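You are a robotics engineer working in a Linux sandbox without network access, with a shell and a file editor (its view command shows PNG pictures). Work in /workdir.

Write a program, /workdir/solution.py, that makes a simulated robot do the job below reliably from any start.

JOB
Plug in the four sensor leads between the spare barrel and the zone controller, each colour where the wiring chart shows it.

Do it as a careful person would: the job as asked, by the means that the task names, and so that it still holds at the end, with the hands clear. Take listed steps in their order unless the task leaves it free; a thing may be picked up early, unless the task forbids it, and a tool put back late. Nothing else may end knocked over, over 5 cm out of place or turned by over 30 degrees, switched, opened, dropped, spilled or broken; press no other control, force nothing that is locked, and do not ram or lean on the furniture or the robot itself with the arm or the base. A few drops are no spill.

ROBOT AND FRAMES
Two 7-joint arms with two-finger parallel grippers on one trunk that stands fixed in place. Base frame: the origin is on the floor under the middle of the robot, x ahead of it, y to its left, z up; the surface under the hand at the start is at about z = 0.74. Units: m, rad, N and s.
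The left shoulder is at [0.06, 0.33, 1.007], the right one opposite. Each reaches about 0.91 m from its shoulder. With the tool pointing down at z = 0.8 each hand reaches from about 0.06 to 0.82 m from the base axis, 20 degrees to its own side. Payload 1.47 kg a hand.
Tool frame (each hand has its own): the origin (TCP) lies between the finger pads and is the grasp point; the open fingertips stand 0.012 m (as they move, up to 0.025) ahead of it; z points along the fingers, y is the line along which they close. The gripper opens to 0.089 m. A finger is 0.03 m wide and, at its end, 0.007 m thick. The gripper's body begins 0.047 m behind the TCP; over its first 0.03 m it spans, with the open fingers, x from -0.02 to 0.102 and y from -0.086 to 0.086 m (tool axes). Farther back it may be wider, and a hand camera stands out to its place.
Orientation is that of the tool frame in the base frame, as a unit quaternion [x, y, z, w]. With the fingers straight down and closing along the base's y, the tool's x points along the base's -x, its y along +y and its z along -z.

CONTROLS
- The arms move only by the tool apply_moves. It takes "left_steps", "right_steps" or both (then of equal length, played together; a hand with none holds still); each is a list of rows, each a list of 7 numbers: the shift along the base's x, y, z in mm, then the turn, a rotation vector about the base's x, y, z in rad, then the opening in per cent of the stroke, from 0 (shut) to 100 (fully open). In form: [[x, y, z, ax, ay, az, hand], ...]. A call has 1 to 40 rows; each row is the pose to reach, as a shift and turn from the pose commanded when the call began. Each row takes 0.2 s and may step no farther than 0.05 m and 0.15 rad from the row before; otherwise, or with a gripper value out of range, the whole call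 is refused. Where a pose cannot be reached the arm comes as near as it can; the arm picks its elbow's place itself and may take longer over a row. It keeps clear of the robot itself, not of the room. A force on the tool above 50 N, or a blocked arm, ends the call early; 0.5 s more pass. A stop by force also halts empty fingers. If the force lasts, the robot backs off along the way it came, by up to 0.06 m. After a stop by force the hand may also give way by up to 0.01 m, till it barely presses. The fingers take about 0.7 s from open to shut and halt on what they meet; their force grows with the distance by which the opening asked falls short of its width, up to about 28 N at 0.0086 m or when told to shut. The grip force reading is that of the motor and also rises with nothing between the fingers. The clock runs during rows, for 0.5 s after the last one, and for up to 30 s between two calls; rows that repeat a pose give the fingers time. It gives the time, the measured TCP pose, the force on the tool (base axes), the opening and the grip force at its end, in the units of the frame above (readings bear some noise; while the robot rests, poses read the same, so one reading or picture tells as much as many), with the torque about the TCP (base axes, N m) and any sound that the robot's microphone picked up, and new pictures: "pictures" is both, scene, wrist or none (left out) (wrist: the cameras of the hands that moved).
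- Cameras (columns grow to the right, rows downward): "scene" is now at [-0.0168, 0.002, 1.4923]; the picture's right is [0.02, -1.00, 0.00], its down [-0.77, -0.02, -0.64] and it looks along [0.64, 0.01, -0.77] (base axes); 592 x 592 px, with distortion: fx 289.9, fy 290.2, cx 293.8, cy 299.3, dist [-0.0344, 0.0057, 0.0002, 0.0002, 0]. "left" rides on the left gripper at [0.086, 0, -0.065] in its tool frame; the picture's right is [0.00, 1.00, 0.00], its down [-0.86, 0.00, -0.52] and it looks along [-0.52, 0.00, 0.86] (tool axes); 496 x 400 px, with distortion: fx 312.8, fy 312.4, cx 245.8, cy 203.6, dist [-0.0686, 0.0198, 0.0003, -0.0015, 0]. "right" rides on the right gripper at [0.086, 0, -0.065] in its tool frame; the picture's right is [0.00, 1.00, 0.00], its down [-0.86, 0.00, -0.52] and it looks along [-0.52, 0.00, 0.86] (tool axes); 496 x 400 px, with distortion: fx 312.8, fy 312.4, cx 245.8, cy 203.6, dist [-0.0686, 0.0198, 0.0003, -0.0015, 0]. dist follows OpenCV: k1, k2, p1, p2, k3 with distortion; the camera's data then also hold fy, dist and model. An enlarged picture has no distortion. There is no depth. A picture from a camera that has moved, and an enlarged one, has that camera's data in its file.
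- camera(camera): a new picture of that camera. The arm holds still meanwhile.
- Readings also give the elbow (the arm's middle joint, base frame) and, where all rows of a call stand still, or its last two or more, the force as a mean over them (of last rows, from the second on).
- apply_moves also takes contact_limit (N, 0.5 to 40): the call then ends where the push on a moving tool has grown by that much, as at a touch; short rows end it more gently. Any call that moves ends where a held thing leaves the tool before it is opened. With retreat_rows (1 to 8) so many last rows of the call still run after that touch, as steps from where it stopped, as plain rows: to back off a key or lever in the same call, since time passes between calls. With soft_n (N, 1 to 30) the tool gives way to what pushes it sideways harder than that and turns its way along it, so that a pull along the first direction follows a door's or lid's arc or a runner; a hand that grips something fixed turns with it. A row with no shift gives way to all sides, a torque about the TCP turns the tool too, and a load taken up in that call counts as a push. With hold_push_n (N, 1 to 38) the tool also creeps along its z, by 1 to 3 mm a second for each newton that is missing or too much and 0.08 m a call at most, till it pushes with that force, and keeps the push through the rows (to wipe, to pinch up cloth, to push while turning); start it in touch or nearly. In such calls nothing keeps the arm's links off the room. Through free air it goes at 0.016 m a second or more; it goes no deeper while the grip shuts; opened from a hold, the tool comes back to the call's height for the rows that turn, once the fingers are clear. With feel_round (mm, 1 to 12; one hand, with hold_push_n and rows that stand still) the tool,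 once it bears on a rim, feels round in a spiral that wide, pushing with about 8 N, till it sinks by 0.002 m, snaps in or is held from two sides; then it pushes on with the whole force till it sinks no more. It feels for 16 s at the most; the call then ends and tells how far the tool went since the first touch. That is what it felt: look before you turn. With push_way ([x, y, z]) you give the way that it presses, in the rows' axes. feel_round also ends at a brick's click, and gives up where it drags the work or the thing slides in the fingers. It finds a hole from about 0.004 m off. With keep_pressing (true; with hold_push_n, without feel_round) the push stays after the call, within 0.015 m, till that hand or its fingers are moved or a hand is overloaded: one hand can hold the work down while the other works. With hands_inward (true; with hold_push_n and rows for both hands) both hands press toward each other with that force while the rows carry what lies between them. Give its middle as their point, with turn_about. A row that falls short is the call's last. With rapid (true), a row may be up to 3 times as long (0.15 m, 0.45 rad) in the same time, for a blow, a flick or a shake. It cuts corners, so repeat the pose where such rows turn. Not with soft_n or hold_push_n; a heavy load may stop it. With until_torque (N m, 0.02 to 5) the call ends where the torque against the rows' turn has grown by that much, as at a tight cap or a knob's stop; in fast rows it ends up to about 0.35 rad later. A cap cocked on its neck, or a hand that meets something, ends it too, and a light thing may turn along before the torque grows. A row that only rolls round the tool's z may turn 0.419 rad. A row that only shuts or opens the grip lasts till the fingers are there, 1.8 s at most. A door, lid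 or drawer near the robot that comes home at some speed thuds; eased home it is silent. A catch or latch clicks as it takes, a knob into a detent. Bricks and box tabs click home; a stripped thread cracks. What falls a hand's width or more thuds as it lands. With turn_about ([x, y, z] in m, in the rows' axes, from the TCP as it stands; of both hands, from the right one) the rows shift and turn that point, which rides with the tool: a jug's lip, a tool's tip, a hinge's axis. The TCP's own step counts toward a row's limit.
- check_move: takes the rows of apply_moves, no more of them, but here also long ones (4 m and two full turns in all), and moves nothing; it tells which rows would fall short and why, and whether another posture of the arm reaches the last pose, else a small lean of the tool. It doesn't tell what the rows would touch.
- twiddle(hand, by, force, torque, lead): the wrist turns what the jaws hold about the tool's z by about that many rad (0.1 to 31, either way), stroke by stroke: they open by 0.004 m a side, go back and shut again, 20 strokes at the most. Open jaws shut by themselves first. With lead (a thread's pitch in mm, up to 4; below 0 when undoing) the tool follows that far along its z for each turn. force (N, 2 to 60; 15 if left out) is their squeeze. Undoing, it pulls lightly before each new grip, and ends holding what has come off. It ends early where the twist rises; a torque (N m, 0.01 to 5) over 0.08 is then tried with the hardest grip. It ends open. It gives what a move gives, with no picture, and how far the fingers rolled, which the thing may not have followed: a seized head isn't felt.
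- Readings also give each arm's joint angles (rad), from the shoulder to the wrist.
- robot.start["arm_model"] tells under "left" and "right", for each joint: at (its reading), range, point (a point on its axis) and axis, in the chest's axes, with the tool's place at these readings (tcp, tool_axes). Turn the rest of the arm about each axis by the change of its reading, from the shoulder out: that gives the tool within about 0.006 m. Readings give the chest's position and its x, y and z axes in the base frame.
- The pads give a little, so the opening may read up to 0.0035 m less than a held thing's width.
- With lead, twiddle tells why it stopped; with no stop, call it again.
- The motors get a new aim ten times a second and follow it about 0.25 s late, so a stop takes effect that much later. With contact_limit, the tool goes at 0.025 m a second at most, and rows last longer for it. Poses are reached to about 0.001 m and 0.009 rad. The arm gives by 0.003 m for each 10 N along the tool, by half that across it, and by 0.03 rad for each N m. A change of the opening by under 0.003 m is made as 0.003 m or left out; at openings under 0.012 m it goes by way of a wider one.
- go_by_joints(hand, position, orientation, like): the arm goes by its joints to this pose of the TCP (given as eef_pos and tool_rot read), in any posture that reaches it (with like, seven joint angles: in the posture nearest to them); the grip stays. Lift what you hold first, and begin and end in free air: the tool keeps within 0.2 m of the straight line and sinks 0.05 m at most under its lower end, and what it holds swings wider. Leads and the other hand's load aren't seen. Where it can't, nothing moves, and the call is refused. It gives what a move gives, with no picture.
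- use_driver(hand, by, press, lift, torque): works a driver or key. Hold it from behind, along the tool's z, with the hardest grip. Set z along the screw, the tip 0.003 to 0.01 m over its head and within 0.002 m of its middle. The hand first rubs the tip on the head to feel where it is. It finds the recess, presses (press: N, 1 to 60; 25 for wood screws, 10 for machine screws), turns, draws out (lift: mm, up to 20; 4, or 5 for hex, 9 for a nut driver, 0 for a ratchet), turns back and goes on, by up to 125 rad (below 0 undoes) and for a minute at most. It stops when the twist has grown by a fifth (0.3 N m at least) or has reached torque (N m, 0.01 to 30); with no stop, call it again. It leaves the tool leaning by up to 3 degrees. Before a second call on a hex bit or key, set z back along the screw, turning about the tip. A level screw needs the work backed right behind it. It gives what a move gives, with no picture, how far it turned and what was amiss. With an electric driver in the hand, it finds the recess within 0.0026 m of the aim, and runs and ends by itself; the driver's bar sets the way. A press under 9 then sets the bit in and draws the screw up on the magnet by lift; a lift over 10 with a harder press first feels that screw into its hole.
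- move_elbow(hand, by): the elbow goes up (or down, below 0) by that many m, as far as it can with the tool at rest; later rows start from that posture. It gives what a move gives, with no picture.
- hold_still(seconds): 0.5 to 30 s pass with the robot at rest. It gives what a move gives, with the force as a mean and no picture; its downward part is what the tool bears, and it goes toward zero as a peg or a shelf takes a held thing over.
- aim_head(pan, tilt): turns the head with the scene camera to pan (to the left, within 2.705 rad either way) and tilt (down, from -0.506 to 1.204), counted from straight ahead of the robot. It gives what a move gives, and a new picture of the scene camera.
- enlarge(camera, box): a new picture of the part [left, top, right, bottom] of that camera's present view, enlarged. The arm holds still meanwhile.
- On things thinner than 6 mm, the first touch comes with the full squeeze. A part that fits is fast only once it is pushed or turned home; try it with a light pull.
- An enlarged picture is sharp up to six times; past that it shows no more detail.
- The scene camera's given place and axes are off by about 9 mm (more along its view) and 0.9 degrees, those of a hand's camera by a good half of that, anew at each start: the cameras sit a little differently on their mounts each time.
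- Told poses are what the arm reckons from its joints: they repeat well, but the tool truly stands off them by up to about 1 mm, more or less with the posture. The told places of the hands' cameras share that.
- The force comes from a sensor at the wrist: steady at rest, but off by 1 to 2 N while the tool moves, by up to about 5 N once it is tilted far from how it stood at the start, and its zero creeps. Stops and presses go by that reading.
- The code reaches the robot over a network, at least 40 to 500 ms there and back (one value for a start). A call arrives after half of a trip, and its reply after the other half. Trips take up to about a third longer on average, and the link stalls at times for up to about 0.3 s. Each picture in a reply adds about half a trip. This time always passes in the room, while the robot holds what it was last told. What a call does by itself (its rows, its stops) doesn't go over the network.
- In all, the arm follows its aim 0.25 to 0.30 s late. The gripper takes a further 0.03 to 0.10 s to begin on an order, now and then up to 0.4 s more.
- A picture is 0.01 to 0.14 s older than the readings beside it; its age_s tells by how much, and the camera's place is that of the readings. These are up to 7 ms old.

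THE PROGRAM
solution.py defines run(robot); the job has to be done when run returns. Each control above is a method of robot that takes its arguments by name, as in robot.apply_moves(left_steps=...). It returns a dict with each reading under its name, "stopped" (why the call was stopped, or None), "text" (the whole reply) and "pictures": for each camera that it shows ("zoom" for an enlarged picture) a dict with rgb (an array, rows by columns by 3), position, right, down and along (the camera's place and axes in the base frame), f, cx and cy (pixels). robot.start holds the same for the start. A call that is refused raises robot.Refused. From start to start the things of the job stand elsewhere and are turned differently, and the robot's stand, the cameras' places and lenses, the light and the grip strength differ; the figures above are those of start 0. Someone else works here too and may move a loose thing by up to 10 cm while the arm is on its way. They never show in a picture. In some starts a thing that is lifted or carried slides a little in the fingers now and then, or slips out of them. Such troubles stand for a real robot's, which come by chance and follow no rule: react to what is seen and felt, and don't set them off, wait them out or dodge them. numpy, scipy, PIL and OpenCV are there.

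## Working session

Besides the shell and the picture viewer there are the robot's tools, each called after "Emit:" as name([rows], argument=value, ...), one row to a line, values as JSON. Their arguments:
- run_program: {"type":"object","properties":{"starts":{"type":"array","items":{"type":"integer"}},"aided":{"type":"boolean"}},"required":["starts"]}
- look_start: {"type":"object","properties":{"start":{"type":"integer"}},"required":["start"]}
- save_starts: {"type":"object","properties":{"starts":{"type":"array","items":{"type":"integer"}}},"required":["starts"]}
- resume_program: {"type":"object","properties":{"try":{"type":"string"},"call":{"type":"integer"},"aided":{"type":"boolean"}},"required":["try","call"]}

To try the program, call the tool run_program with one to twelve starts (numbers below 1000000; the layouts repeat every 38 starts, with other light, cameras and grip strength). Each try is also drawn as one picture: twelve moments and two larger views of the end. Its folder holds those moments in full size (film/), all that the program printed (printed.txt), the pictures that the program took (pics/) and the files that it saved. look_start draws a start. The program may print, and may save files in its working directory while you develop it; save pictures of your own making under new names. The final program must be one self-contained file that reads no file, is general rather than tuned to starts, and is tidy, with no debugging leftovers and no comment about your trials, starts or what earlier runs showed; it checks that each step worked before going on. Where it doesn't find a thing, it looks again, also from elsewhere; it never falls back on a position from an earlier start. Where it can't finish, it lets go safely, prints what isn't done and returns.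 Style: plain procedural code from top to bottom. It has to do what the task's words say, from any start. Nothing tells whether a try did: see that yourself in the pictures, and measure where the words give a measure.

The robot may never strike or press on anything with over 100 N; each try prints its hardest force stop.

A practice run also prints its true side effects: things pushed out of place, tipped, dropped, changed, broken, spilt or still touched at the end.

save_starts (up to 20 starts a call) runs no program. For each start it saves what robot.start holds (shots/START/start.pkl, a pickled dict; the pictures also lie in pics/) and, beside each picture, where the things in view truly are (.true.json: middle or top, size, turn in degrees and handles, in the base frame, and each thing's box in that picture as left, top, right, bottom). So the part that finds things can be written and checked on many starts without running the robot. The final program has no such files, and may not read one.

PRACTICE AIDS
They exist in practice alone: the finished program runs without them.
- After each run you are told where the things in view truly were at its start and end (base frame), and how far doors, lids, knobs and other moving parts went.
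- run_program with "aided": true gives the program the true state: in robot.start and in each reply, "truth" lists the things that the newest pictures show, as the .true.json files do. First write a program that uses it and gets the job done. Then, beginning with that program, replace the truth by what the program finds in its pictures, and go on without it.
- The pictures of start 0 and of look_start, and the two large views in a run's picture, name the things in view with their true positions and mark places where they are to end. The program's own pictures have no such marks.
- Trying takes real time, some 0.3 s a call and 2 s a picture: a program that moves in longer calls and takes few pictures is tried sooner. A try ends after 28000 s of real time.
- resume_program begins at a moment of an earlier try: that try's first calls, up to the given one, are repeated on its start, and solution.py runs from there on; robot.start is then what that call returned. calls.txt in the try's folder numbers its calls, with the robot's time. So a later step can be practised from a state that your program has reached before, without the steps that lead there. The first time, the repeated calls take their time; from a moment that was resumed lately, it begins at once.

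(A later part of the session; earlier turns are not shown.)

View /workdir/tmp/a.png

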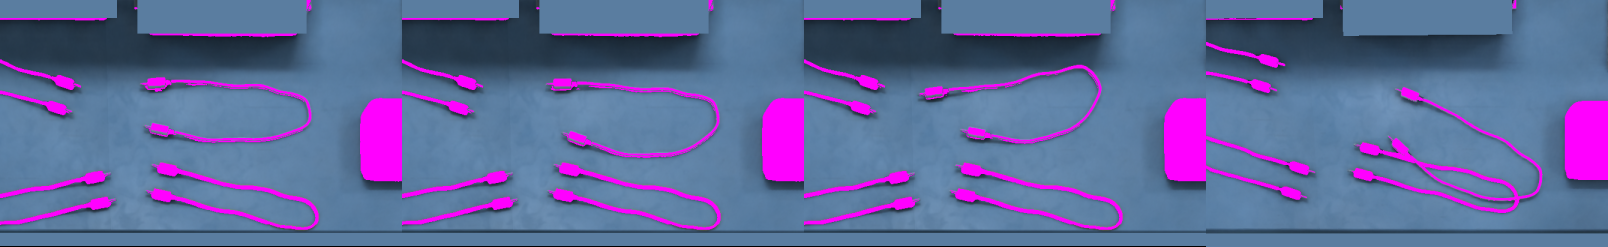

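View /workdir/runs/021_start14/maps.png

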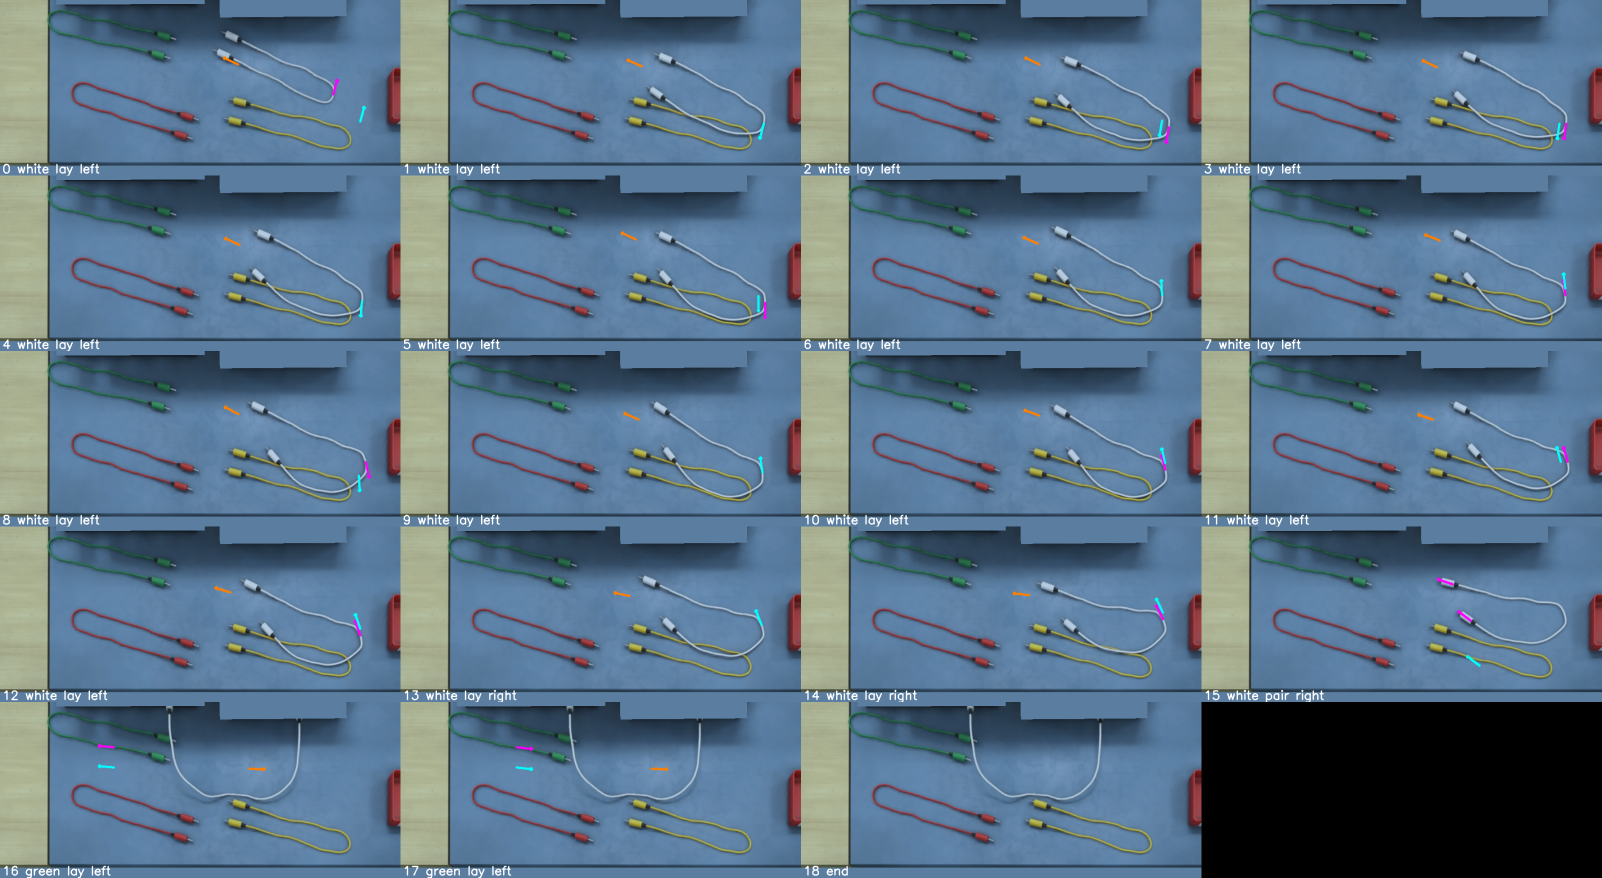

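```bash
cd /workdir && wc -l src/*.py && cat build.sh
```

```text
   68 src/dev_a.py
   12 src/dev_b.py
    6 src/dev_c.py
   69 src/p1_geom.py
  124 src/p2_fix.py
   38 src/p3_cal.py
  128 src/p4_leads.py
  133 src/p5_move.py
  209 src/p6_act.py
  194 src/p7_plan.py
  981 total
cd /workdir/src; cat p?_*.py dev_a.py $1 > ../solution.py
```

```bash
cd /workdir && cat src/p1_geom.py src/p2_fix.py src/p3_cal.py
```

```text
"""Plugs the four sensor leads in between the spare barrel and the zone controller."""
import cv2
import numpy as np
from scipy import ndimage
from scipy.optimize import least_squares, linear_sum_assignment
from scipy.sparse.csgraph import dijkstra
from scipy.spatial.transform import Rotation

BENCH_Z = 0.740
PLUG_Z = BENCH_Z + 0.0065          # axis of a plug that lies on the bench


# ---------------------------------------------------------------- geometry and pictures

def unit(angle):
    """Level unit vector for a heading in degrees."""
    return np.array([np.cos(np.radians(angle)), np.sin(np.radians(angle)), 0.0])


def wrap(angle):
    return (angle + 180.0) % 360.0 - 180.0


def place(points, poses):
    """Points of a thing (n, 3) at each of its poses (..., [x, y, heading]) in the base frame."""
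    poses = np.asarray(poses, float)[..., None, :]
    cos, sin = np.cos(np.radians(poses[..., 2])), np.sin(np.radians(poses[..., 2]))
    x, y, z = np.asarray(points, float).T
    return np.stack([poses[..., 0] + cos * x - sin * y, poses[..., 1] + sin * x + cos * y, z + 0 * cos], -1)


def grid(centre, spans, steps):
    """All combinations of values within spans of centre."""
    axes = [c + s * np.arange(-round(w / s), round(w / s) + 1) for c, w, s in zip(centre, spans, steps)]
    return np.stack(np.meshgrid(*axes, indexing="ij"), -1).reshape(-1, len(axes))


def axes_of(view):
    return np.array([view["right"], view["down"], view["along"]], float)


def project(view, points):
    """Pixels (column, row) of points in a picture."""
    local = (np.asarray(points) - view["position"]) @ axes_of(view).T
    depth = np.maximum(local[..., 2], 1e-3)
    x, y = local[..., 0] / depth, local[..., 1] / depth
    if view.get("dist") is not None:
        k1, k2, p1, p2, k3 = view["dist"]
        r = x * x + y * y
        gain = 1 + r * (k1 + r * (k2 + r * k3))
        x, y = x * gain + 2 * p1 * x * y + p2 * (r + 2 * x * x), y * gain + p1 * (r + 2 * y * y) + 2 * p2 * x * y
    return np.stack([view["cx"] + view["f"] * x, view["cy"] + view.get("fy", view["f"]) * y], -1)


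def sample(image, pixels):
    """Values of a one-channel image at pixels (..., [column, row])."""
    return ndimage.map_coordinates(image, [pixels[..., 1], pixels[..., 0]], order=1, mode="nearest")


def blur(image, sigma):
    return cv2.GaussianBlur(image.astype(np.float32), (0, 0), sigma)


def correlation(values, pattern):
    values = values - values.mean(-1, keepdims=True)
    pattern = pattern - pattern.mean()
    return values @ pattern / (np.linalg.norm(values, axis=-1) * np.linalg.norm(pattern) + 1e-9)


# ---------------------------------------------------------------- barrel, controller and chart
# A fixture's frame: origin on the floor under the middle of its row of sockets, x into the sockets.

SOCKETS = {"barrel": "1234", "controller": "ABCD"}
PITCH = {"barrel": 0.066, "controller": 0.058}
SOCKET_Z = {"barrel": BENCH_Z + 0.062, "controller": BENCH_Z + 0.038}
HALF_WIDTH = {"barrel": 0.147, "controller": 0.123}
FOOT = {"barrel": 0.026, "controller": 0.0}      # where it begins on the bench, behind the sockets
fixtures = {}    # pose [x, y, heading] of each, once found
station = {}     # x of the bench's front edge, and the wiring that the chart shows
COLOURS = ("red", "yellow", "green", "white")


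def socket_points(fixture):
    return np.array([[0.0, (1.5 - k) * PITCH[fixture], SOCKET_Z[fixture]] for k in range(4)])


def fixture_pattern(fixture):
    """Points on the fixture's front and top, and about how bright each is."""
    points, shades = [], []
    for y in np.arange(-HALF_WIDTH[fixture] + 0.003, HALF_WIDTH[fixture], 0.006):
        side = min(abs(y - socket_points(fixture)[:, 1]))
        if fixture == "controller":
            spots = [(0, z, 0.0 if side < 0.024 and 0.074 < z < 0.102 else 0.15) for z in np.arange(0.004, 0.112, 0.008)]
            spots += [(x, 0.125, 1.0 if side < 0.017 and 0.01 < x < 0.038 else 0.8) for x in np.arange(0.004, 0.06, 0.008)]
            spots += [(-0.005, 0.0, 0.3), (-0.012, 0.0, 0.3)]
        else:
            spots = [(0, z, 0.65 if side < 0.02 else 0.2) for z in np.arange(0.05, 0.1, 0.008)]
            spots += [(x, 0.102, 0.65 if side < 0.006 else 0.95) for x in np.arange(0.004, 0.033, 0.008) if side < 0.02]
            spots += [(0.07, 0.105, 0.1 if abs(y) > 0.132 else 0.55), (0.055, 0.1, 0.1 if abs(y) > 0.132 else 0.55)]
            spots += [(0.02, 0.0, 0.3), (0.012, 0.0, 0.3)]
        points += [[x, y, BENCH_Z + z] for x, z, _ in spots]
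        shades += [shade for _, _, shade in spots]
    return np.array(points), np.array(shades)


def find_fixture(view, fixture):
    """Rough pose of a fixture in the head camera's picture, and how well it matches."""
    points, shades = fixture_pattern(fixture)
    grey = blur(view["rgb"].min(2), view["f"] * 0.003)
    pose = [0.58, 0.0, 0.0]
    for spans, steps in (((0.22, 0.45, 0), (0.006, 0.006, 1)), ((0.012, 0.012, 12), (0.002, 0.002, 2))):
        poses = grid(pose, spans, steps)
        scores = correlation(sample(grey, project(view, place(points, poses))), shades)
        pose = poses[scores.argmax()]
    return pose, scores.max()


def find_sockets(view, fixture, pose):
    """Exact pose of a fixture from its four holes in a hand camera's picture, and how well they match."""
    radii = np.repeat([0.0009, 0.0023, 0.004, 0.0058], 8)
    turn = np.arange(32) * np.pi / 4 + np.repeat(np.arange(4), 8) * np.pi / 8
    rings = np.stack([0 * radii, radii * np.cos(turn), radii * np.sin(turn)], -1)
    shades = np.repeat([0.3, 1.0, 0.0, 0.0] if fixture == "controller" else [0.0, 0.4, 1.0, 1.0], 8)
    points = (socket_points(fixture)[:, None] + rings).reshape(-1, 3)
    grey, best = blur(view["rgb"].mean(2), 0.6), np.r_[pose, 0.0]
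    for spans, steps in (((0.045, 0.04, 4, 0), (0.0015, 0.001, 1, 1)), ((0.004, 0.001, 1, 0.003), (0.0005, 0.0005, 0.25, 0.0005))):
        poses = grid(best, spans, steps)
        scores = np.concatenate([
            correlation(sample(grey, project(view, place(points, part[:, :3]) + part[:, None, 3:] * [0, 0, 1])).reshape(-1, 4, 32),
                        shades).mean(1) for part in np.array_split(poses, 8)])
        best = poses[scores.argmax()]
    return best[:3], scores.max()


def find_edge(view, pose):
    """Where the bench's top ends in front of the controller."""
    x, y = np.meshgrid(np.arange(pose[0] - 0.42, pose[0] - 0.2, 0.002), pose[1] + np.linspace(-0.15, 0.4, 56), indexing="ij")
    light = np.log(sample(blur(view["rgb"][..., 2], 0.7), project(view, np.stack([x, y, BENCH_Z + 0 * x], -1))) + 20)
    shade = np.percentile(light, 70, axis=1)
    like_top = shade > np.median(shade[-30:]) - 0.25
    return x[np.flatnonzero(np.r_[True, ~like_top[1:-30]]).max(), 0]


def glyph_shape(mask):
    x, y, width, height = cv2.boundingRect(mask)
    return blur(cv2.resize(mask[y:y + height, x:x + width].astype(np.float32), (16, 24), interpolation=cv2.INTER_AREA), 1.0).ravel()


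def read_glyphs(masks, names):
    """Which of the names each glyph shows; every name occurs once."""
    match = [[correlation(glyph_shape(mask), glyph_shape(cv2.putText(
        np.zeros((140, 140), np.uint8), name, (20, 110), cv2.FONT_HERSHEY_SIMPLEX, 4, 1, 18))) for name in names] for mask in masks]
    rows, columns = linear_sum_assignment(match, maximize=True)
    return columns, np.array(match)[rows, columns].min()


def read_chart(view, middle):
    """For each colour the socket (0 to 3) on the barrel and on the controller; None if the chart isn't legible."""
    z, y = np.meshgrid(np.arange(0.25, -0.25, -0.001), np.arange(0.35, -0.35, -0.001), indexing="ij")
    pixels = project(view, middle + np.stack([0 * y, y, z], -1)).astype(np.float32)
    sheet = cv2.remap(view["rgb"], pixels, None, cv2.INTER_LINEAR).astype(np.float32)
    light = blur(sheet.max(2), 0.8)
    paper = cv2.morphologyEx(light, cv2.MORPH_CLOSE, np.ones((25, 25)))
    ink = cv2.morphologyEx(np.uint8((light < 0.5 * paper) & (paper > 0.55 * np.percentile(light, 90))), cv2.MORPH_OPEN, np.ones((3, 3)))
    count, labels, boxes, centres = cv2.connectedComponentsWithStats(ink)
    glyphs = []
    for k in range(1, count):
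        left, top, width, height = boxes[k, :4]
        around = np.s_[max(top - 5, 0):top + height + 5, max(left - 9, 0):left + width + 9]
        beside = labels[around] != k
        if (22 < height < 48 and 5 < width < height and ink[around][beside].mean() < 0.03
                and np.percentile(light[around][beside], 30) > 0.6 * paper[around].max()):
            glyphs.append(k)
    columns = [sorted((j for j in glyphs if abs(centres[j, 0] - centres[k, 0]) < 20), key=lambda j: centres[j, 1]) for k in glyphs]
    columns = sorted({tuple(column) for column in columns if len(column) == 4}, key=lambda column: centres[column[0], 0])
    if len(columns) != 2:
        return None
    (digits, digit_match), (letters, letter_match) = [
        read_glyphs([np.uint8(labels == k) for k in column], names) for column, names in zip(columns, SOCKETS.values())]
    bars = []
    for start, end in zip(centres[list(columns[0])], centres[list(columns[1])]):
        line = np.linspace(start, end, 41)[8:-8]
        strips = np.log(np.array([[np.median(sample(sheet[..., c], line + [0, dz])) for c in range(3)] for dz in range(-6, 7)]) + 6)
        strips = strips - np.log(np.median(sheet[light > 0.9 * np.percentile(light, 90)], 0) + 6)
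        tints = -np.diff(strips)
        bars.append(tints[np.linalg.norm(tints, axis=1).argmax()])
    wanted = np.array([[1.4, 0.0], [0.2, 1.2], [-1.1, 0.5], [0.0, 0.0]])
    rows = linear_sum_assignment(np.linalg.norm(wanted[:, None] - np.array(bars), axis=2))[1]
    if min(digit_match, letter_match) < 0.3:
        return None
    return {colour: {"barrel": int(digits[row]), "controller": int(letters[row])} for colour, row in zip(COLOURS, rows)}


# ---------------------------------------------------------------- hand cameras

# Edges of a wide open finger: from, to (mm, tool frame) and the way off the finger.
FINGER_EDGES = [((14.9, 52.0, -3.0), (14.9, 51.9, 10.0), (0, 1, 0)), ((14.9, 47.4, 11.9), (14.9, 50.4, 11.9), (0, 0, 1)),
                ((11.0, 44.1, 10.9), (-11.0, 44.2, 10.9), (0, -1, 0)), ((-15.5, 44.9, 7.0), (-15.5, 44.9, -16.0), (0, -1, 0))]


def corrected(view, error):
    """The picture with its camera shifted and turned by a mounting error, given in the camera's axes."""
    axes = axes_of(view)
    right, down, along = Rotation.from_rotvec(error[3:]).as_matrix() @ axes
    return dict(view, position=view["position"] + error[:3] @ axes, right=right, down=down, along=along)


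def fit_mount(view):
    """A hand camera's mounting error from a picture of its open fingers (camera's place in the tool frame).
    Also gives how clearly the fingers stand out."""
    rows = [np.array([a + share * (b - a), b - a, off]) * [1, side, 1] / 1000
            for a, b, off in np.array(FINGER_EDGES) for side in (1, -1) for share in np.linspace(0, 1, 8)]
    points, along, off = np.moveaxis(np.array(rows), 1, 0)
    pixels = project(view, points)
    across = (project(view, points + 0.1 * along) - pixels)[:, ::-1] * [1, -1]
    across *= np.sign(np.sum(across * (project(view, points + off) - pixels), 1))[:, None]
    across /= np.linalg.norm(across, axis=1, keepdims=True)
    grey, shift, roll = blur(view["rgb"].max(2), 0.8), np.zeros(3), 0.0
    for span, step, rolls, gap in ((0.018, 0.001, [0], 3), (0.003, 0.0005, range(-4, 5), 2), (0.0008, 0.0002, (-0.5, 0, 0.5), 1.2)):
        shifts, best = grid(shift, (span,) * 3, (step,) * 3), (-np.inf,)
        for angle in roll + 0.004 * np.array(rolls):
            pixels = project(corrected(view, np.array([0, 0, 0, 0, 0, angle])), points - shifts[:, None])
            inside = sample(grey, pixels - gap * across)
            rise = sample(grey, pixels + gap * across) - inside
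            contrast = (rise / (abs(rise) + 60)).mean(1)
            if contrast.max() > best[0]:
                best = contrast.max(), shifts[contrast.argmax()], angle
        clearness, shift, roll = best
    return np.r_[axes_of(view) @ shift, 0, 0, roll], clearness
```

```bash
cd /workdir && cat src/p4_leads.py src/p5_move.py
```

```text
# ---------------------------------------------------------------- leads on the bench
# A plug's frame: origin in the middle of its coloured body, x toward the pin.

HUES = {"red": (8, 30, 0.25, 0.8), "yellow": (76, 24, 0.45, 1.0), "green": (140, 35, 0.2, 0.6)}
CELL = 0.001


def patch(xs, ys):
    """Points at plug height, given in millimetres."""
    return np.array([[x / 1000, y / 1000, PLUG_Z] for x in xs for y in ys])


def is_blue(rgb):
    red, green, blue = np.moveaxis(rgb.astype(np.float32) + 4, -1, 0)
    return (blue > 1.16 * red) & (blue > 0.97 * green) & (blue > 45)


def colour_layers(tint, contrast):
    """How much each cell looks like each lead, from its log colour against the whole bench and against the bench around it."""
    a, b = tint[..., 0] - tint[..., 1], tint[..., 1] - tint[..., 2]
    strength, hue = np.hypot(a, b), np.degrees(np.arctan2(b, a))
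    layers = {name: np.clip((strength - low) / (high - low), 0, 1) * (abs(wrap(hue - middle)) < width)
              for name, (middle, width, low, high) in HUES.items()}
    pale = np.minimum((contrast[..., 0] - 0.15) / 0.3, (contrast[..., 0] - contrast[..., 2] - 0.08) / 0.12)
    layers["white"] = np.clip(pale, 0, 1) * np.clip((0.7 - strength) / 0.15, 0, 1) * (b > -0.05)
    return {name: layer.astype(np.float32) for name, layer in layers.items()}


def disc(diameter):
    return cv2.getStructuringElement(cv2.MORPH_ELLIPSE, (diameter, diameter))


def in_frame(points, pose):
    """Level coordinates of points as seen from a pose: ahead, and to the left."""
    offset = np.asarray(points)[..., :2] - pose[:2]
    return offset @ unit(pose[2])[:2], offset @ unit(pose[2] + 90)[:2]


def bench_map(views, low, high):
    """The bench between two corners as seen from straight above, with one layer for each lead."""
    x, y = np.meshgrid(np.arange(low[0], high[0], CELL), np.arange(low[1], high[1], CELL), indexing="ij")
    points = np.stack([x, y, np.full_like(x, PLUG_Z)], -1)
    tint, margin, blue = np.zeros(points.shape, np.float32), np.zeros(x.shape), np.zeros(x.shape, bool)
    for view in views:
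        pixels = project(view, points).astype(np.float32)
        inside = np.minimum(pixels, np.array(view["rgb"].shape[1::-1]) - 1 - pixels).min(-1)
        rgb = cv2.remap(blur(view["rgb"], 0.6), pixels, None, cv2.INTER_LINEAR)
        bare = is_blue(rgb) & (inside > 0)
        if bare.sum() > 500:
            best = inside > margin
            tint[best] = np.log((rgb[best] + 6) / (np.median(rgb[bare], 0) + 6))
            margin[best], blue[best] = inside[best], bare[best]
    unseen = margin <= 0
    hidden = unseen | (x < station["edge"] - 0.008)
    for fixture, pose in fixtures.items():
        ahead, left = in_frame(points, pose)
        hidden |= (ahead > FOOT[fixture] - 0.006) & (abs(left) < HALF_WIDTH[fixture] + 0.018)
    tint[hidden] = 0
    around = cv2.medianBlur(np.clip(128 + 60 * tint, 0, 255).astype(np.uint8), 49)
    contrast = np.where(hidden[..., None], 0, tint - (around.astype(np.float32) - 128) / 60)
    layers = colour_layers(tint, contrast)
    foreign = ~blue & ~hidden & (x > station["edge"] + 0.006)
    other = cv2.dilate(cv2.morphologyEx(np.uint8(foreign | unseen), cv2.MORPH_OPEN, disc(41)) & foreign, disc(5)) > 0
    layers["white"][cv2.dilate(np.uint8(other), disc(31)) > 0] = 0
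    for layer in layers.values():
        bulky = cv2.dilate(cv2.morphologyEx(np.uint8((layer > 0.3) | unseen), cv2.MORPH_OPEN, disc(37)), disc(15)) > 0
        layer[bulky] = 0
    taken = (np.max(list(layers.values()), 0) > 0.4) | other | (foreign & (abs(contrast).max(-1) > 0.35))
    return {"low": np.array(low[:2]), "points": points, "taken": np.float32(taken), "tint": tint,
            "dark": np.clip((-contrast.max(-1) - 0.2) / 0.5, 0, 1), **layers}


def cells(bench, points):
    """Where points lie in a map, as (column, row)."""
    return ((np.asarray(points)[..., :2] - bench["low"]) / CELL)[..., ::-1]


def layer_at(bench, layer, points, poses):
    """Mean of a map's layer over a patch of points, for each of the patch's poses."""
    return sample(layer, cells(bench, place(points, poses))).mean(-1)


def find_plugs(bench, colour):
    """Plugs of one colour in a map, the clearest first: each as [x, y, heading]."""
    body, dark, thick = blur(bench[colour], 1.5), blur(bench["dark"], 1.0), blur(bench[colour], 3.5)
    parts = ((body, patch(range(-12, 13, 3), (-4.5, 0, 4.5)), 1.0),
             (body, patch(range(-12, 13, 4), (-10, 10)), -0.5),
             (body, patch((-18, 18), (-5, -3, 3, 5)), -0.4),
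             (dark, patch((-22, -20, -18), (0,)), 0.5))
    found = []
    while thick.max() > 0.72 and len(found) < 12:
        row, column = np.unravel_index(thick.argmax(), thick.shape)
        cv2.circle(thick, (int(column), int(row)), 9, 0, -1)
        pose = [*bench["points"][row, column, :2], 0.0]
        for spans, steps in (((0.009, 0.009, 180), (0.003, 0.003, 12)), ((0.003, 0.003, 12), (0.001, 0.001, 3)),
                             ((0.001, 0.001, 3), (0.0005, 0.0005, 1))):
            poses = grid(pose, spans, steps)
            scores = sum(weight * layer_at(bench, layer, points, poses) for layer, points, weight in parts)
            pose = poses[scores.argmax()]
        found.append((scores.max(), pose))
    plugs = []
    for score, pose in sorted(found, key=lambda item: -item[0]):
        if score > 0.8 and all(np.linalg.norm(pose[:2] - other[:2]) > 0.012 for other in plugs):
            plugs.append(pose)
    return np.array(plugs).reshape(-1, 3)


def find_cable(bench, colour):
    """Poses along the middle of a lead's cable, every few millimetres; each heads one way or the other along it."""
    soft = blur(bench[colour], 2.0)
    slope_x, slope_y = np.gradient(soft)
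    across = 0.5 * np.arctan2(blur(2 * slope_x * slope_y, 5.0), blur(slope_x ** 2 - slope_y ** 2, 5.0))
    seen = soft > 0.25
    poses = np.c_[bench["points"][seen][:, :2], np.degrees(across[seen]) + 90]
    middle, left, right, far = [layer_at(bench, soft, patch(xs, ys), poses) for xs, ys in (
        ((0,), (0,)), ((0,), (1,)), ((0,), (-1,)), ((-3, 3), (-6, 6)))]
    line = layer_at(bench, soft, patch(range(-9, 10, 3), (0,)), poses)
    poses = poses[(middle >= left) & (middle >= right) & (far < 0.4 * middle) & (line > 0.2)]
    return poses[np.unique(np.floor(poses[:, :2] / 0.004), axis=0, return_index=True)[1]]


def trace(cable, starts):
    """How far each pose of a cable is from the nearest of the starts, along the cable."""
    points = np.r_[starts[:, :2], cable[:, :2]]
    gaps = np.linalg.norm(points[:, None] - points, axis=2)
    return dijkstra(gaps + 4 * np.maximum(gaps - 0.016, 0) + 1e-6, indices=range(len(starts)), min_only=True)[len(starts):]


# ---------------------------------------------------------------- moving and looking

FIXTURES = {"left": "barrel", "right": "controller"}     # which hand serves which
SIDE = {"left": 1.0, "right": -1.0}
arms = {}        # for each hand: the commanded pose [x, y, z, yaw, lean], rotation and grip, and its camera's error
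head = {}        # the head camera's error, and a wide picture from where it now looks
latest = {}      # the last readings


def tool_rotation(yaw, lean):
    """Fingers down, camera behind as seen along yaw; lean tips the fingers forward (degrees)."""
    return Rotation.from_euler("ZY", [yaw, 180.0 - lean], degrees=True)


def take_readings(hand):
    """Goes on from where the hand is measured to be, as the robot does after a stop."""
    arm = arms[hand]
    arm["rotation"] = Rotation.from_quat(latest[hand + "_tool_rot"])
    yaw, pitch, _ = (arm["rotation"] * tool_rotation(0, 0).inv()).as_euler("ZYX", degrees=True)
    arm["pose"] = np.r_[latest[hand + "_eef_pos"], arm["pose"][3] + wrap(yaw - arm["pose"][3]), -pitch]


def rows_along(hand, poses):
    arm = arms[hand]
    return [[*(1000 * (pose[:3] - arm["pose"][:3])).tolist(),
             *(tool_rotation(*pose[3:]) * arm["rotation"].inv()).as_rotvec().tolist(), float(arm["grip"])] for pose in poses]


def move_hands(robot, goals, step=0.035, settle=0, pushing=False, **options):
    """Moves hands in straight lines to their goals, each [x, y, z, yaw, lean]. Tells whether the move ran to its end."""
    starts = np.array([arms[hand]["pose"] for hand in goals])
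    ways = np.array(list(goals.values())) - starts
    count = int(max(np.linalg.norm(ways[:, :3], axis=1).max() / step, np.linalg.norm(ways[:, 3:], axis=1).max() / 7.0)) + 1
    shares = np.r_[np.linspace(0, 1, count + 1)[1:], np.ones(settle)]
    for part in np.array_split(shares, max(len(shares) // 40, int(abs(ways[:, 3]).max() // 160)) + 1):
        paths = {hand: start + np.outer(part, way) for hand, start, way in zip(goals, starts, ways)}
        latest.update(robot.apply_moves(**{hand + "_steps": rows_along(hand, path) for hand, path in paths.items()}, **options))
        cut_short = bool(latest["stopped"]) or "out of reach" in latest["text"]
        for hand, path in paths.items():
            arms[hand].update(pose=path[-1], rotation=tool_rotation(*path[-1, 3:]))
            if cut_short or (not pushing and np.linalg.norm(latest[hand + "_eef_pos"] - path[-1, :3]) > 0.002):
                take_readings(hand)
        if cut_short:
            return False
    return True


def move(robot, hand, position=None, yaw=None, lean=None, grip=None, **options):
    """Moves one hand; what isn't given stays."""
    arm = arms[hand]
    arm["grip"] = arm["grip"] if grip is None else grip
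    goal = [old if new is None else new for old, new in zip((arm["pose"][:3], *arm["pose"][3:]), (position, yaw, lean))]
    return move_hands(robot, {hand: np.hstack(goal)}, **options)


def hand_view(robot, hand):
    return corrected(robot.camera(camera=hand)["pictures"][hand], arms[hand]["error"])


def park(robot):
    """Takes the hands up and aside, out of the head camera's way."""
    spots = {hand: np.array([0.30, 0.46 * side, BENCH_Z + 0.31, 0, 0]) for hand, side in SIDE.items()}
    away = {hand: spot for hand, spot in spots.items() if np.linalg.norm(arms[hand]["pose"][:3] - spot[:3]) > 0.005}
    if not away:
        return
    move_hands(robot, {hand: np.r_[0.75 * arms[hand]["pose"][:2] + 0.25 * spot[:2], max(arms[hand]["pose"][2], BENCH_Z + 0.19),
                                   arms[hand]["pose"][3:]] for hand, spot in away.items()})
    move_hands(robot, away)
    for hand, spot in away.items():
        joints = np.array(latest[hand + "_joint angles"])
        usual = arms[hand].setdefault("parked", joints)
        if np.linalg.norm(arms[hand]["pose"][:3] - spot[:3]) > 0.005 or abs(joints - usual).max() > 0.25:
            move(robot, hand, [*arms[hand]["pose"][:2], spot[2]])
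            latest.update(robot.go_by_joints(hand=hand, position=spot[:3].tolist(), orientation=tool_rotation(0, 0).as_quat().tolist(),
                                             like=usual.tolist()))
            arms[hand]["pose"] = spot
            take_readings(hand)


def calibrate(robot, hand, position):
    """Finds how the hand's camera truly sits, from its open fingers against the bench."""
    move(robot, hand, position, yaw=0.0, lean=0.0, grip=100, settle=4)
    view = robot.camera(camera=hand)["pictures"][hand]
    to_tool = Rotation.from_quat(latest[hand + "_tool_rot"]).inv()
    right, down, along = to_tool.apply(axes_of(view))
    arms[hand]["error"], clearness = fit_mount(
        dict(view, position=to_tool.apply(view["position"] - latest[hand + "_eef_pos"]), right=right, down=down, along=along))
    return clearness


def head_zoom(robot, wide, points):
    """An enlarged picture of the head camera that takes in these points."""
    pixels = np.clip(project(wide, points), 0, np.array(wide["rgb"].shape[1::-1]) - 1)
    box = [int(v) for v in (*pixels.min(0), *pixels.max(0))]
    return corrected(robot.enlarge(camera="scene", box=box)["pictures"]["zoom"], head["error"])


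def find_station(robot):
    """Finds the barrel and the controller, sets the cameras right and reads the chart. Tells whether all that worked."""
    for pan, tilt in ((0.0, 0.95), (0.2, 0.85), (-0.2, 0.85)):
        park(robot)
        wide = robot.aim_head(pan=pan, tilt=tilt)["pictures"]["scene"]
        rough = {fixture: find_fixture(wide, fixture) for fixture in SOCKETS}
        if min(match for _, match in rough.values()) < 0.6:
            continue
        fixtures.clear()
        for hand, fixture in FIXTURES.items():
            pose = rough[fixture][0]
            for ahead, left in ((-0.24, 0.0), (-0.20, -0.08 * SIDE[hand]), (-0.27, -0.04 * SIDE[hand])):
                if calibrate(robot, hand, place([[ahead, left, BENCH_Z + 0.09]], pose)[0]) > 0.35:
                    break
            for ahead, height in ((-0.107, 0.158), (-0.125, 0.15), (-0.09, 0.17)):
                move(robot, hand, place([[ahead, 0, BENCH_Z + height]], pose)[0], lean=20.0, settle=4)
                exact, match = find_sockets(hand_view(robot, hand), fixture, pose)
                if match > 0.55:
                    fixtures[fixture] = exact
                    break
            park(robot)
        if len(fixtures) < 2:
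            continue
        told, true = [np.array([[*poses[fixture][:2], BENCH_Z + 0.09] for fixture in SOCKETS])
                      for poses in ({name: pose for name, (pose, _) in rough.items()}, fixtures)]
        head["error"] = least_squares(lambda e: np.r_[(project(corrected(wide, e), true) - project(wide, told)).ravel(),
                                                      e / ([0.005] * 3 + [0.01] * 3)], np.zeros(6), x_scale=0.01).x
        head["wide"] = corrected(wide, head["error"])
        station["edge"] = find_edge(head["wide"], fixtures["controller"])
        chart = np.r_[true.mean(0)[:2], BENCH_Z + 0.24] + 0.19 * unit(fixtures["controller"][2])
        station["wiring"] = read_chart(head_zoom(robot, head["wide"], chart + [[0, y, z] for y in (-0.28, 0.28) for z in (-0.2, 0.2)]), chart)
        if station["wiring"]:
            return True
    return False
```

```bash
cd /workdir && cat src/p6_act.py
```

```text
# ---------------------------------------------------------------- taking, laying down and plugging in
# A grasp is the pose [x, y, heading] of the TCP, on a "plug" or on a "cable".

LEAN = {"plug": 6.0, "cable": 0.0}                             # keeps the gripper's body off the controller
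GRIP_Z = {"plug": BENCH_Z + 0.027, "cable": BENCH_Z + 0.0255}  # fingertips just clear of the bench
WIDTHS = {"plug": (0.0105, 0.015), "cable": (0.0008, 0.006)}   # openings that mean it is held
BESIDE = {"plug": 11, "cable": 7}                              # from here to 20 mm aside the fingers need room
GRIP_BACK = 0.012                  # from the middle of a plug's body back to the TCP
CORD_BACK = 0.025                  # and back to where its cable begins
PIN_TIP = 0.039                    # from the TCP to the tip of the pin
HOVER_Z = BENCH_Z + 0.11
GAP = 25                           # opening for taking and letting go, per cent
REACH = 0.68
HAND_OUTLINE = np.array([[x, side * y, 0] for side in (1, -1) for x, y in
                         ((0.027, 0.02), (0.02, 0.062), (-0.03, 0.062), (-0.07, 0.05), (-0.11, 0.035))])


def shifted(poses, ahead):
    """Poses moved along their headings."""
    turn = np.radians(poses[..., 2])
    return poses + np.stack([ahead * np.cos(turn), ahead * np.sin(turn), 0 * turn], -1)


def bearing(start, end):
    return np.degrees(np.arctan2(end[..., 1] - start[..., 1], end[..., 0] - start[..., 0]))


def distance(start, end):
    return np.linalg.norm(end[..., :2] - start[..., :2], axis=-1)


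def shoulder(hand):
    return np.array([0.06, 0.33 * SIDE[hand]])


def wrist_yaw(hand, poses):
    """Each pose's heading as the one yaw, of those a full turn apart, that this wrist reaches there."""
    middle = bearing(shoulder(hand), poses) + 175.0 * SIDE[hand]
    return middle + wrap(poses[..., 2] - middle)


def reaches(hand, poses, spare=0.0):
    return (distance(shoulder(hand), shifted(poses, -0.02)) < REACH - spare) & (distance(shoulder(hand), poses) > 0.25 + spare)


def fits(hand, poses, spare=0.0):
    """Whether the hand reaches down to the bench at each pose and stays clear of the fixtures."""
    able = reaches(hand, poses, spare)
    for fixture, pose in fixtures.items():
        ahead, left = in_frame(place(HAND_OUTLINE, poses), pose)
        able = able & ~((ahead > -0.003 - spare) & (abs(left) < HALF_WIDTH[fixture] + 0.04)).any(-1)
    return able


def hindrance(bench, hand, part, poses, spare=0.0):
    """A cost for each grasp: the share of the fingers' room that is taken; infinite where the hand doesn't fit."""
    aside = np.linspace(BESIDE[part], 20, 5)
    taken = layer_at(bench, bench["taken"], patch(range(-15, 19, 3), np.r_[aside, -aside]), poses)
    return np.where(fits(hand, poses, spare), taken, np.inf)


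def holds(hand, part):
    return WIDTHS[part][0] < latest[hand + "_opening"] < WIDTHS[part][1]


def carry(robot, hand, position, yaw=None):
    """A move that ends if the hand meets something or the lead catches."""
    return move(robot, hand, position, yaw, step=0.02, contact_limit=6)


def lower(robot, hand, spot, height):
    """Brings the fingers gently down to the bench. Tells whether they got there."""
    if carry(robot, hand, [*spot[:2], height + 0.016]):
        move(robot, hand, [*spot[:2], height], step=0.002, settle=1, contact_limit=3)
    return latest[hand + "_eef_pos"][2] < height + 0.003


def let_go(robot, hand):
    """Opens the fingers a little and lifts the hand straight off."""
    move(robot, hand, grip=GAP)
    move(robot, hand, [*arms[hand]["pose"][:2], max(HOVER_Z, arms[hand]["pose"][2] + 0.04)], step=0.015)


def look_closely(robot, hand, colour, part, grasp):
    """Hovers over a grasp and finds it anew with the hand's camera. Gives the grasp as seen, or None."""
    yaw = wrist_yaw(hand, grasp)
    for _ in range(3):
        if not move(robot, hand, [*grasp[:2], HOVER_Z], yaw, LEAN[part], GAP, settle=3):
            return None
        bench = bench_map([hand_view(robot, hand)], grasp[:2] - 0.09, grasp[:2] + 0.09)
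        if part == "plug":
            seen = shifted(find_plugs(bench, colour), -GRIP_BACK)
        else:
            seen = np.concatenate([find_cable(bench, colour) + [0, 0, flip] for flip in (0, 180)])
        off, turn = distance(grasp, seen), wrap(seen[:, 2] - grasp[2])
        cost = np.where((off < 0.03) & (abs(turn) < 45), off + abs(turn) / 2000 + 0.5 * hindrance(bench, hand, part, seen), np.inf)
        if not np.any(cost < 0.1):
            return None
        best = cost.argmin()
        grasp, yaw = seen[best], yaw + turn[best]
        if off[best] < 0.012 and abs(turn[best]) < 12:
            break
    return grasp if move(robot, hand, [*grasp[:2], HOVER_Z], yaw) else None


def take(robot, hand, colour, part, grasp):
    """Grips a lead's plug or cable and lifts it a little. Tells whether that worked."""
    grasp = look_closely(robot, hand, colour, part, grasp)
    if grasp is None:
        return False
    if lower(robot, hand, grasp, GRIP_Z[part]):
        move(robot, hand, grip=0)
        arms[hand]["gripped"] = np.r_[grasp[:2], latest[hand + "_eef_pos"][2], arms[hand]["pose"][3]]
        if holds(hand, part) and carry(robot, hand, [*grasp[:2], HOVER_Z if part == "plug" else GRIP_Z[part] + 0.03]) and holds(hand, part):
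            return True
        lower(robot, hand, grasp, GRIP_Z[part] + 0.003)
    let_go(robot, hand)
    return False


def lay_down(robot, hand, part, spot, yaw=None):
    """Lays what the hand holds on the bench, at a spot or as near to it as the hand gets."""
    if holds(hand, part):
        if not (carry(robot, hand, [*arms[hand]["pose"][:2], max(HOVER_Z, arms[hand]["pose"][2])]) and carry(robot, hand, [*spot[:2], HOVER_Z], yaw)):
            spot = arms[hand]["pose"]
        lower(robot, hand, spot, GRIP_Z[part] + 0.003)
    let_go(robot, hand)


def lay_anew(robot, hand, top, release):
    """Lifts the held cable till its ends hang free under top, and draws it down to release so that they trail behind."""
    yaw = wrist_yaw(hand, release)
    if carry(robot, hand, top, yaw) and holds(hand, "cable"):
        low = np.r_[release[:2], GRIP_Z["cable"] + 0.04]
        move(robot, hand, top + [0.6, 0.6, 0.4] * (low - top), step=0.012)
        move(robot, hand, low, step=0.012)
        lower(robot, hand, release, GRIP_Z["cable"] + 0.003)
        let_go(robot, hand)
    else:
        lay_down(robot, hand, "cable", arms[hand]["gripped"], arms[hand]["gripped"][3])


def force_on(hand):
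    return np.array(latest[hand + "_contact_force"], float)


def press(robot, hand, touch, way, rest):
    """Pushes the held plug ahead in small steps and gives way to side forces, so that the pin doesn't jam.
    Tells whether it snapped in; gives up where the pin bears on the rim or the push gets too hard."""
    since_snap = int("snap" in latest["text"])
    for _ in range(30):
        force = force_on(hand) - rest
        push, depth = -force @ way, (latest[hand + "_eef_pos"] - touch) @ way
        if since_snap > 2 or push > (10 if depth < 0.004 and not since_snap else 30) or depth > 0.022:
            break
        if not move(robot, hand, arms[hand]["pose"][:3] + 0.002 * way + 0.0003 * (force + push * way), settle=2, pushing=True):
            break
        since_snap += bool(since_snap) or "snap" in latest["text"]
    move(robot, hand, latest[hand + "_eef_pos"], step=0.005, settle=1, pushing=True)
    return since_snap > 0


def socket_front(hand, colour):
    """Where the TCP is when the held plug's pin just touches its socket, and the socket's heading."""
    fixture = FIXTURES[hand]
    pose = fixtures[fixture]
    socket = place(socket_points(fixture), pose)[station["wiring"][colour][fixture]]
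    return socket - PIN_TIP * unit(pose[2]) + [0, 0, arms[hand]["gripped"][2] - PLUG_Z], pose[2]


def carry_plugs(robot, goals):
    return move_hands(robot, goals, step=0.02, contact_limit=6) and all(holds(hand, "plug") for hand in goals)


def bring_to_sockets(robot, hands, colour):
    """Carries the held plugs to just before their sockets. Two hands first part sideways, then finish turning."""
    fronts = {hand: socket_front(hand, colour) for hand in hands}
    middle = np.mean([touch for touch, _ in fronts.values()], 0)
    clear = {hand: np.array([middle[0] - 0.11, middle[1] + 0.15 * SIDE[hand] * (len(hands) - 1), HOVER_Z, fronts[hand][1], LEAN["plug"]])
             for hand in hands}
    legs = [{hand: arms[hand]["pose"] + [0.2, 1, 1, 0.35, 1] * (clear[hand] - arms[hand]["pose"]) for hand in hands}, clear]
    for back, rise in ((0.04, 0.03), (0.015, 0.0)):
        legs.append({hand: np.r_[touch - back * unit(heading) + [0, 0, rise], heading, LEAN["plug"]] for hand, (touch, heading) in fronts.items()})
    for k, goals in enumerate(legs):
        if not carry_plugs(robot, goals):
            return False
        in_hand(robot, hands, colour, k)
    return True


def plug_in(robot, hand, colour):
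    """Pushes the held plug home, feeling for the hole if need be. Tells whether it went home; it is still held then."""
    touch, heading = socket_front(hand, colour)
    way = unit(heading)
    for radius in (0, 5, 9):
        move(robot, hand, touch - 0.009 * way, heading, LEAN["plug"], step=0.003, settle=3)
        if not holds(hand, "plug"):
            return False
        rest = force_on(hand)
        move(robot, hand, touch + 0.003 * way, step=0.0015, settle=2, contact_limit=3, pushing=True)
        if radius:
            latest.update(robot.apply_moves(**{hand + "_steps": [[0.0] * 7] * 2}, hold_push_n=9, feel_round=radius, push_way=way.tolist()))
            take_readings(hand)
        if press(robot, hand, touch, way, rest):
            return True
    move(robot, hand, touch - 0.02 * way, heading, LEAN["plug"], step=0.003)
    return False
```

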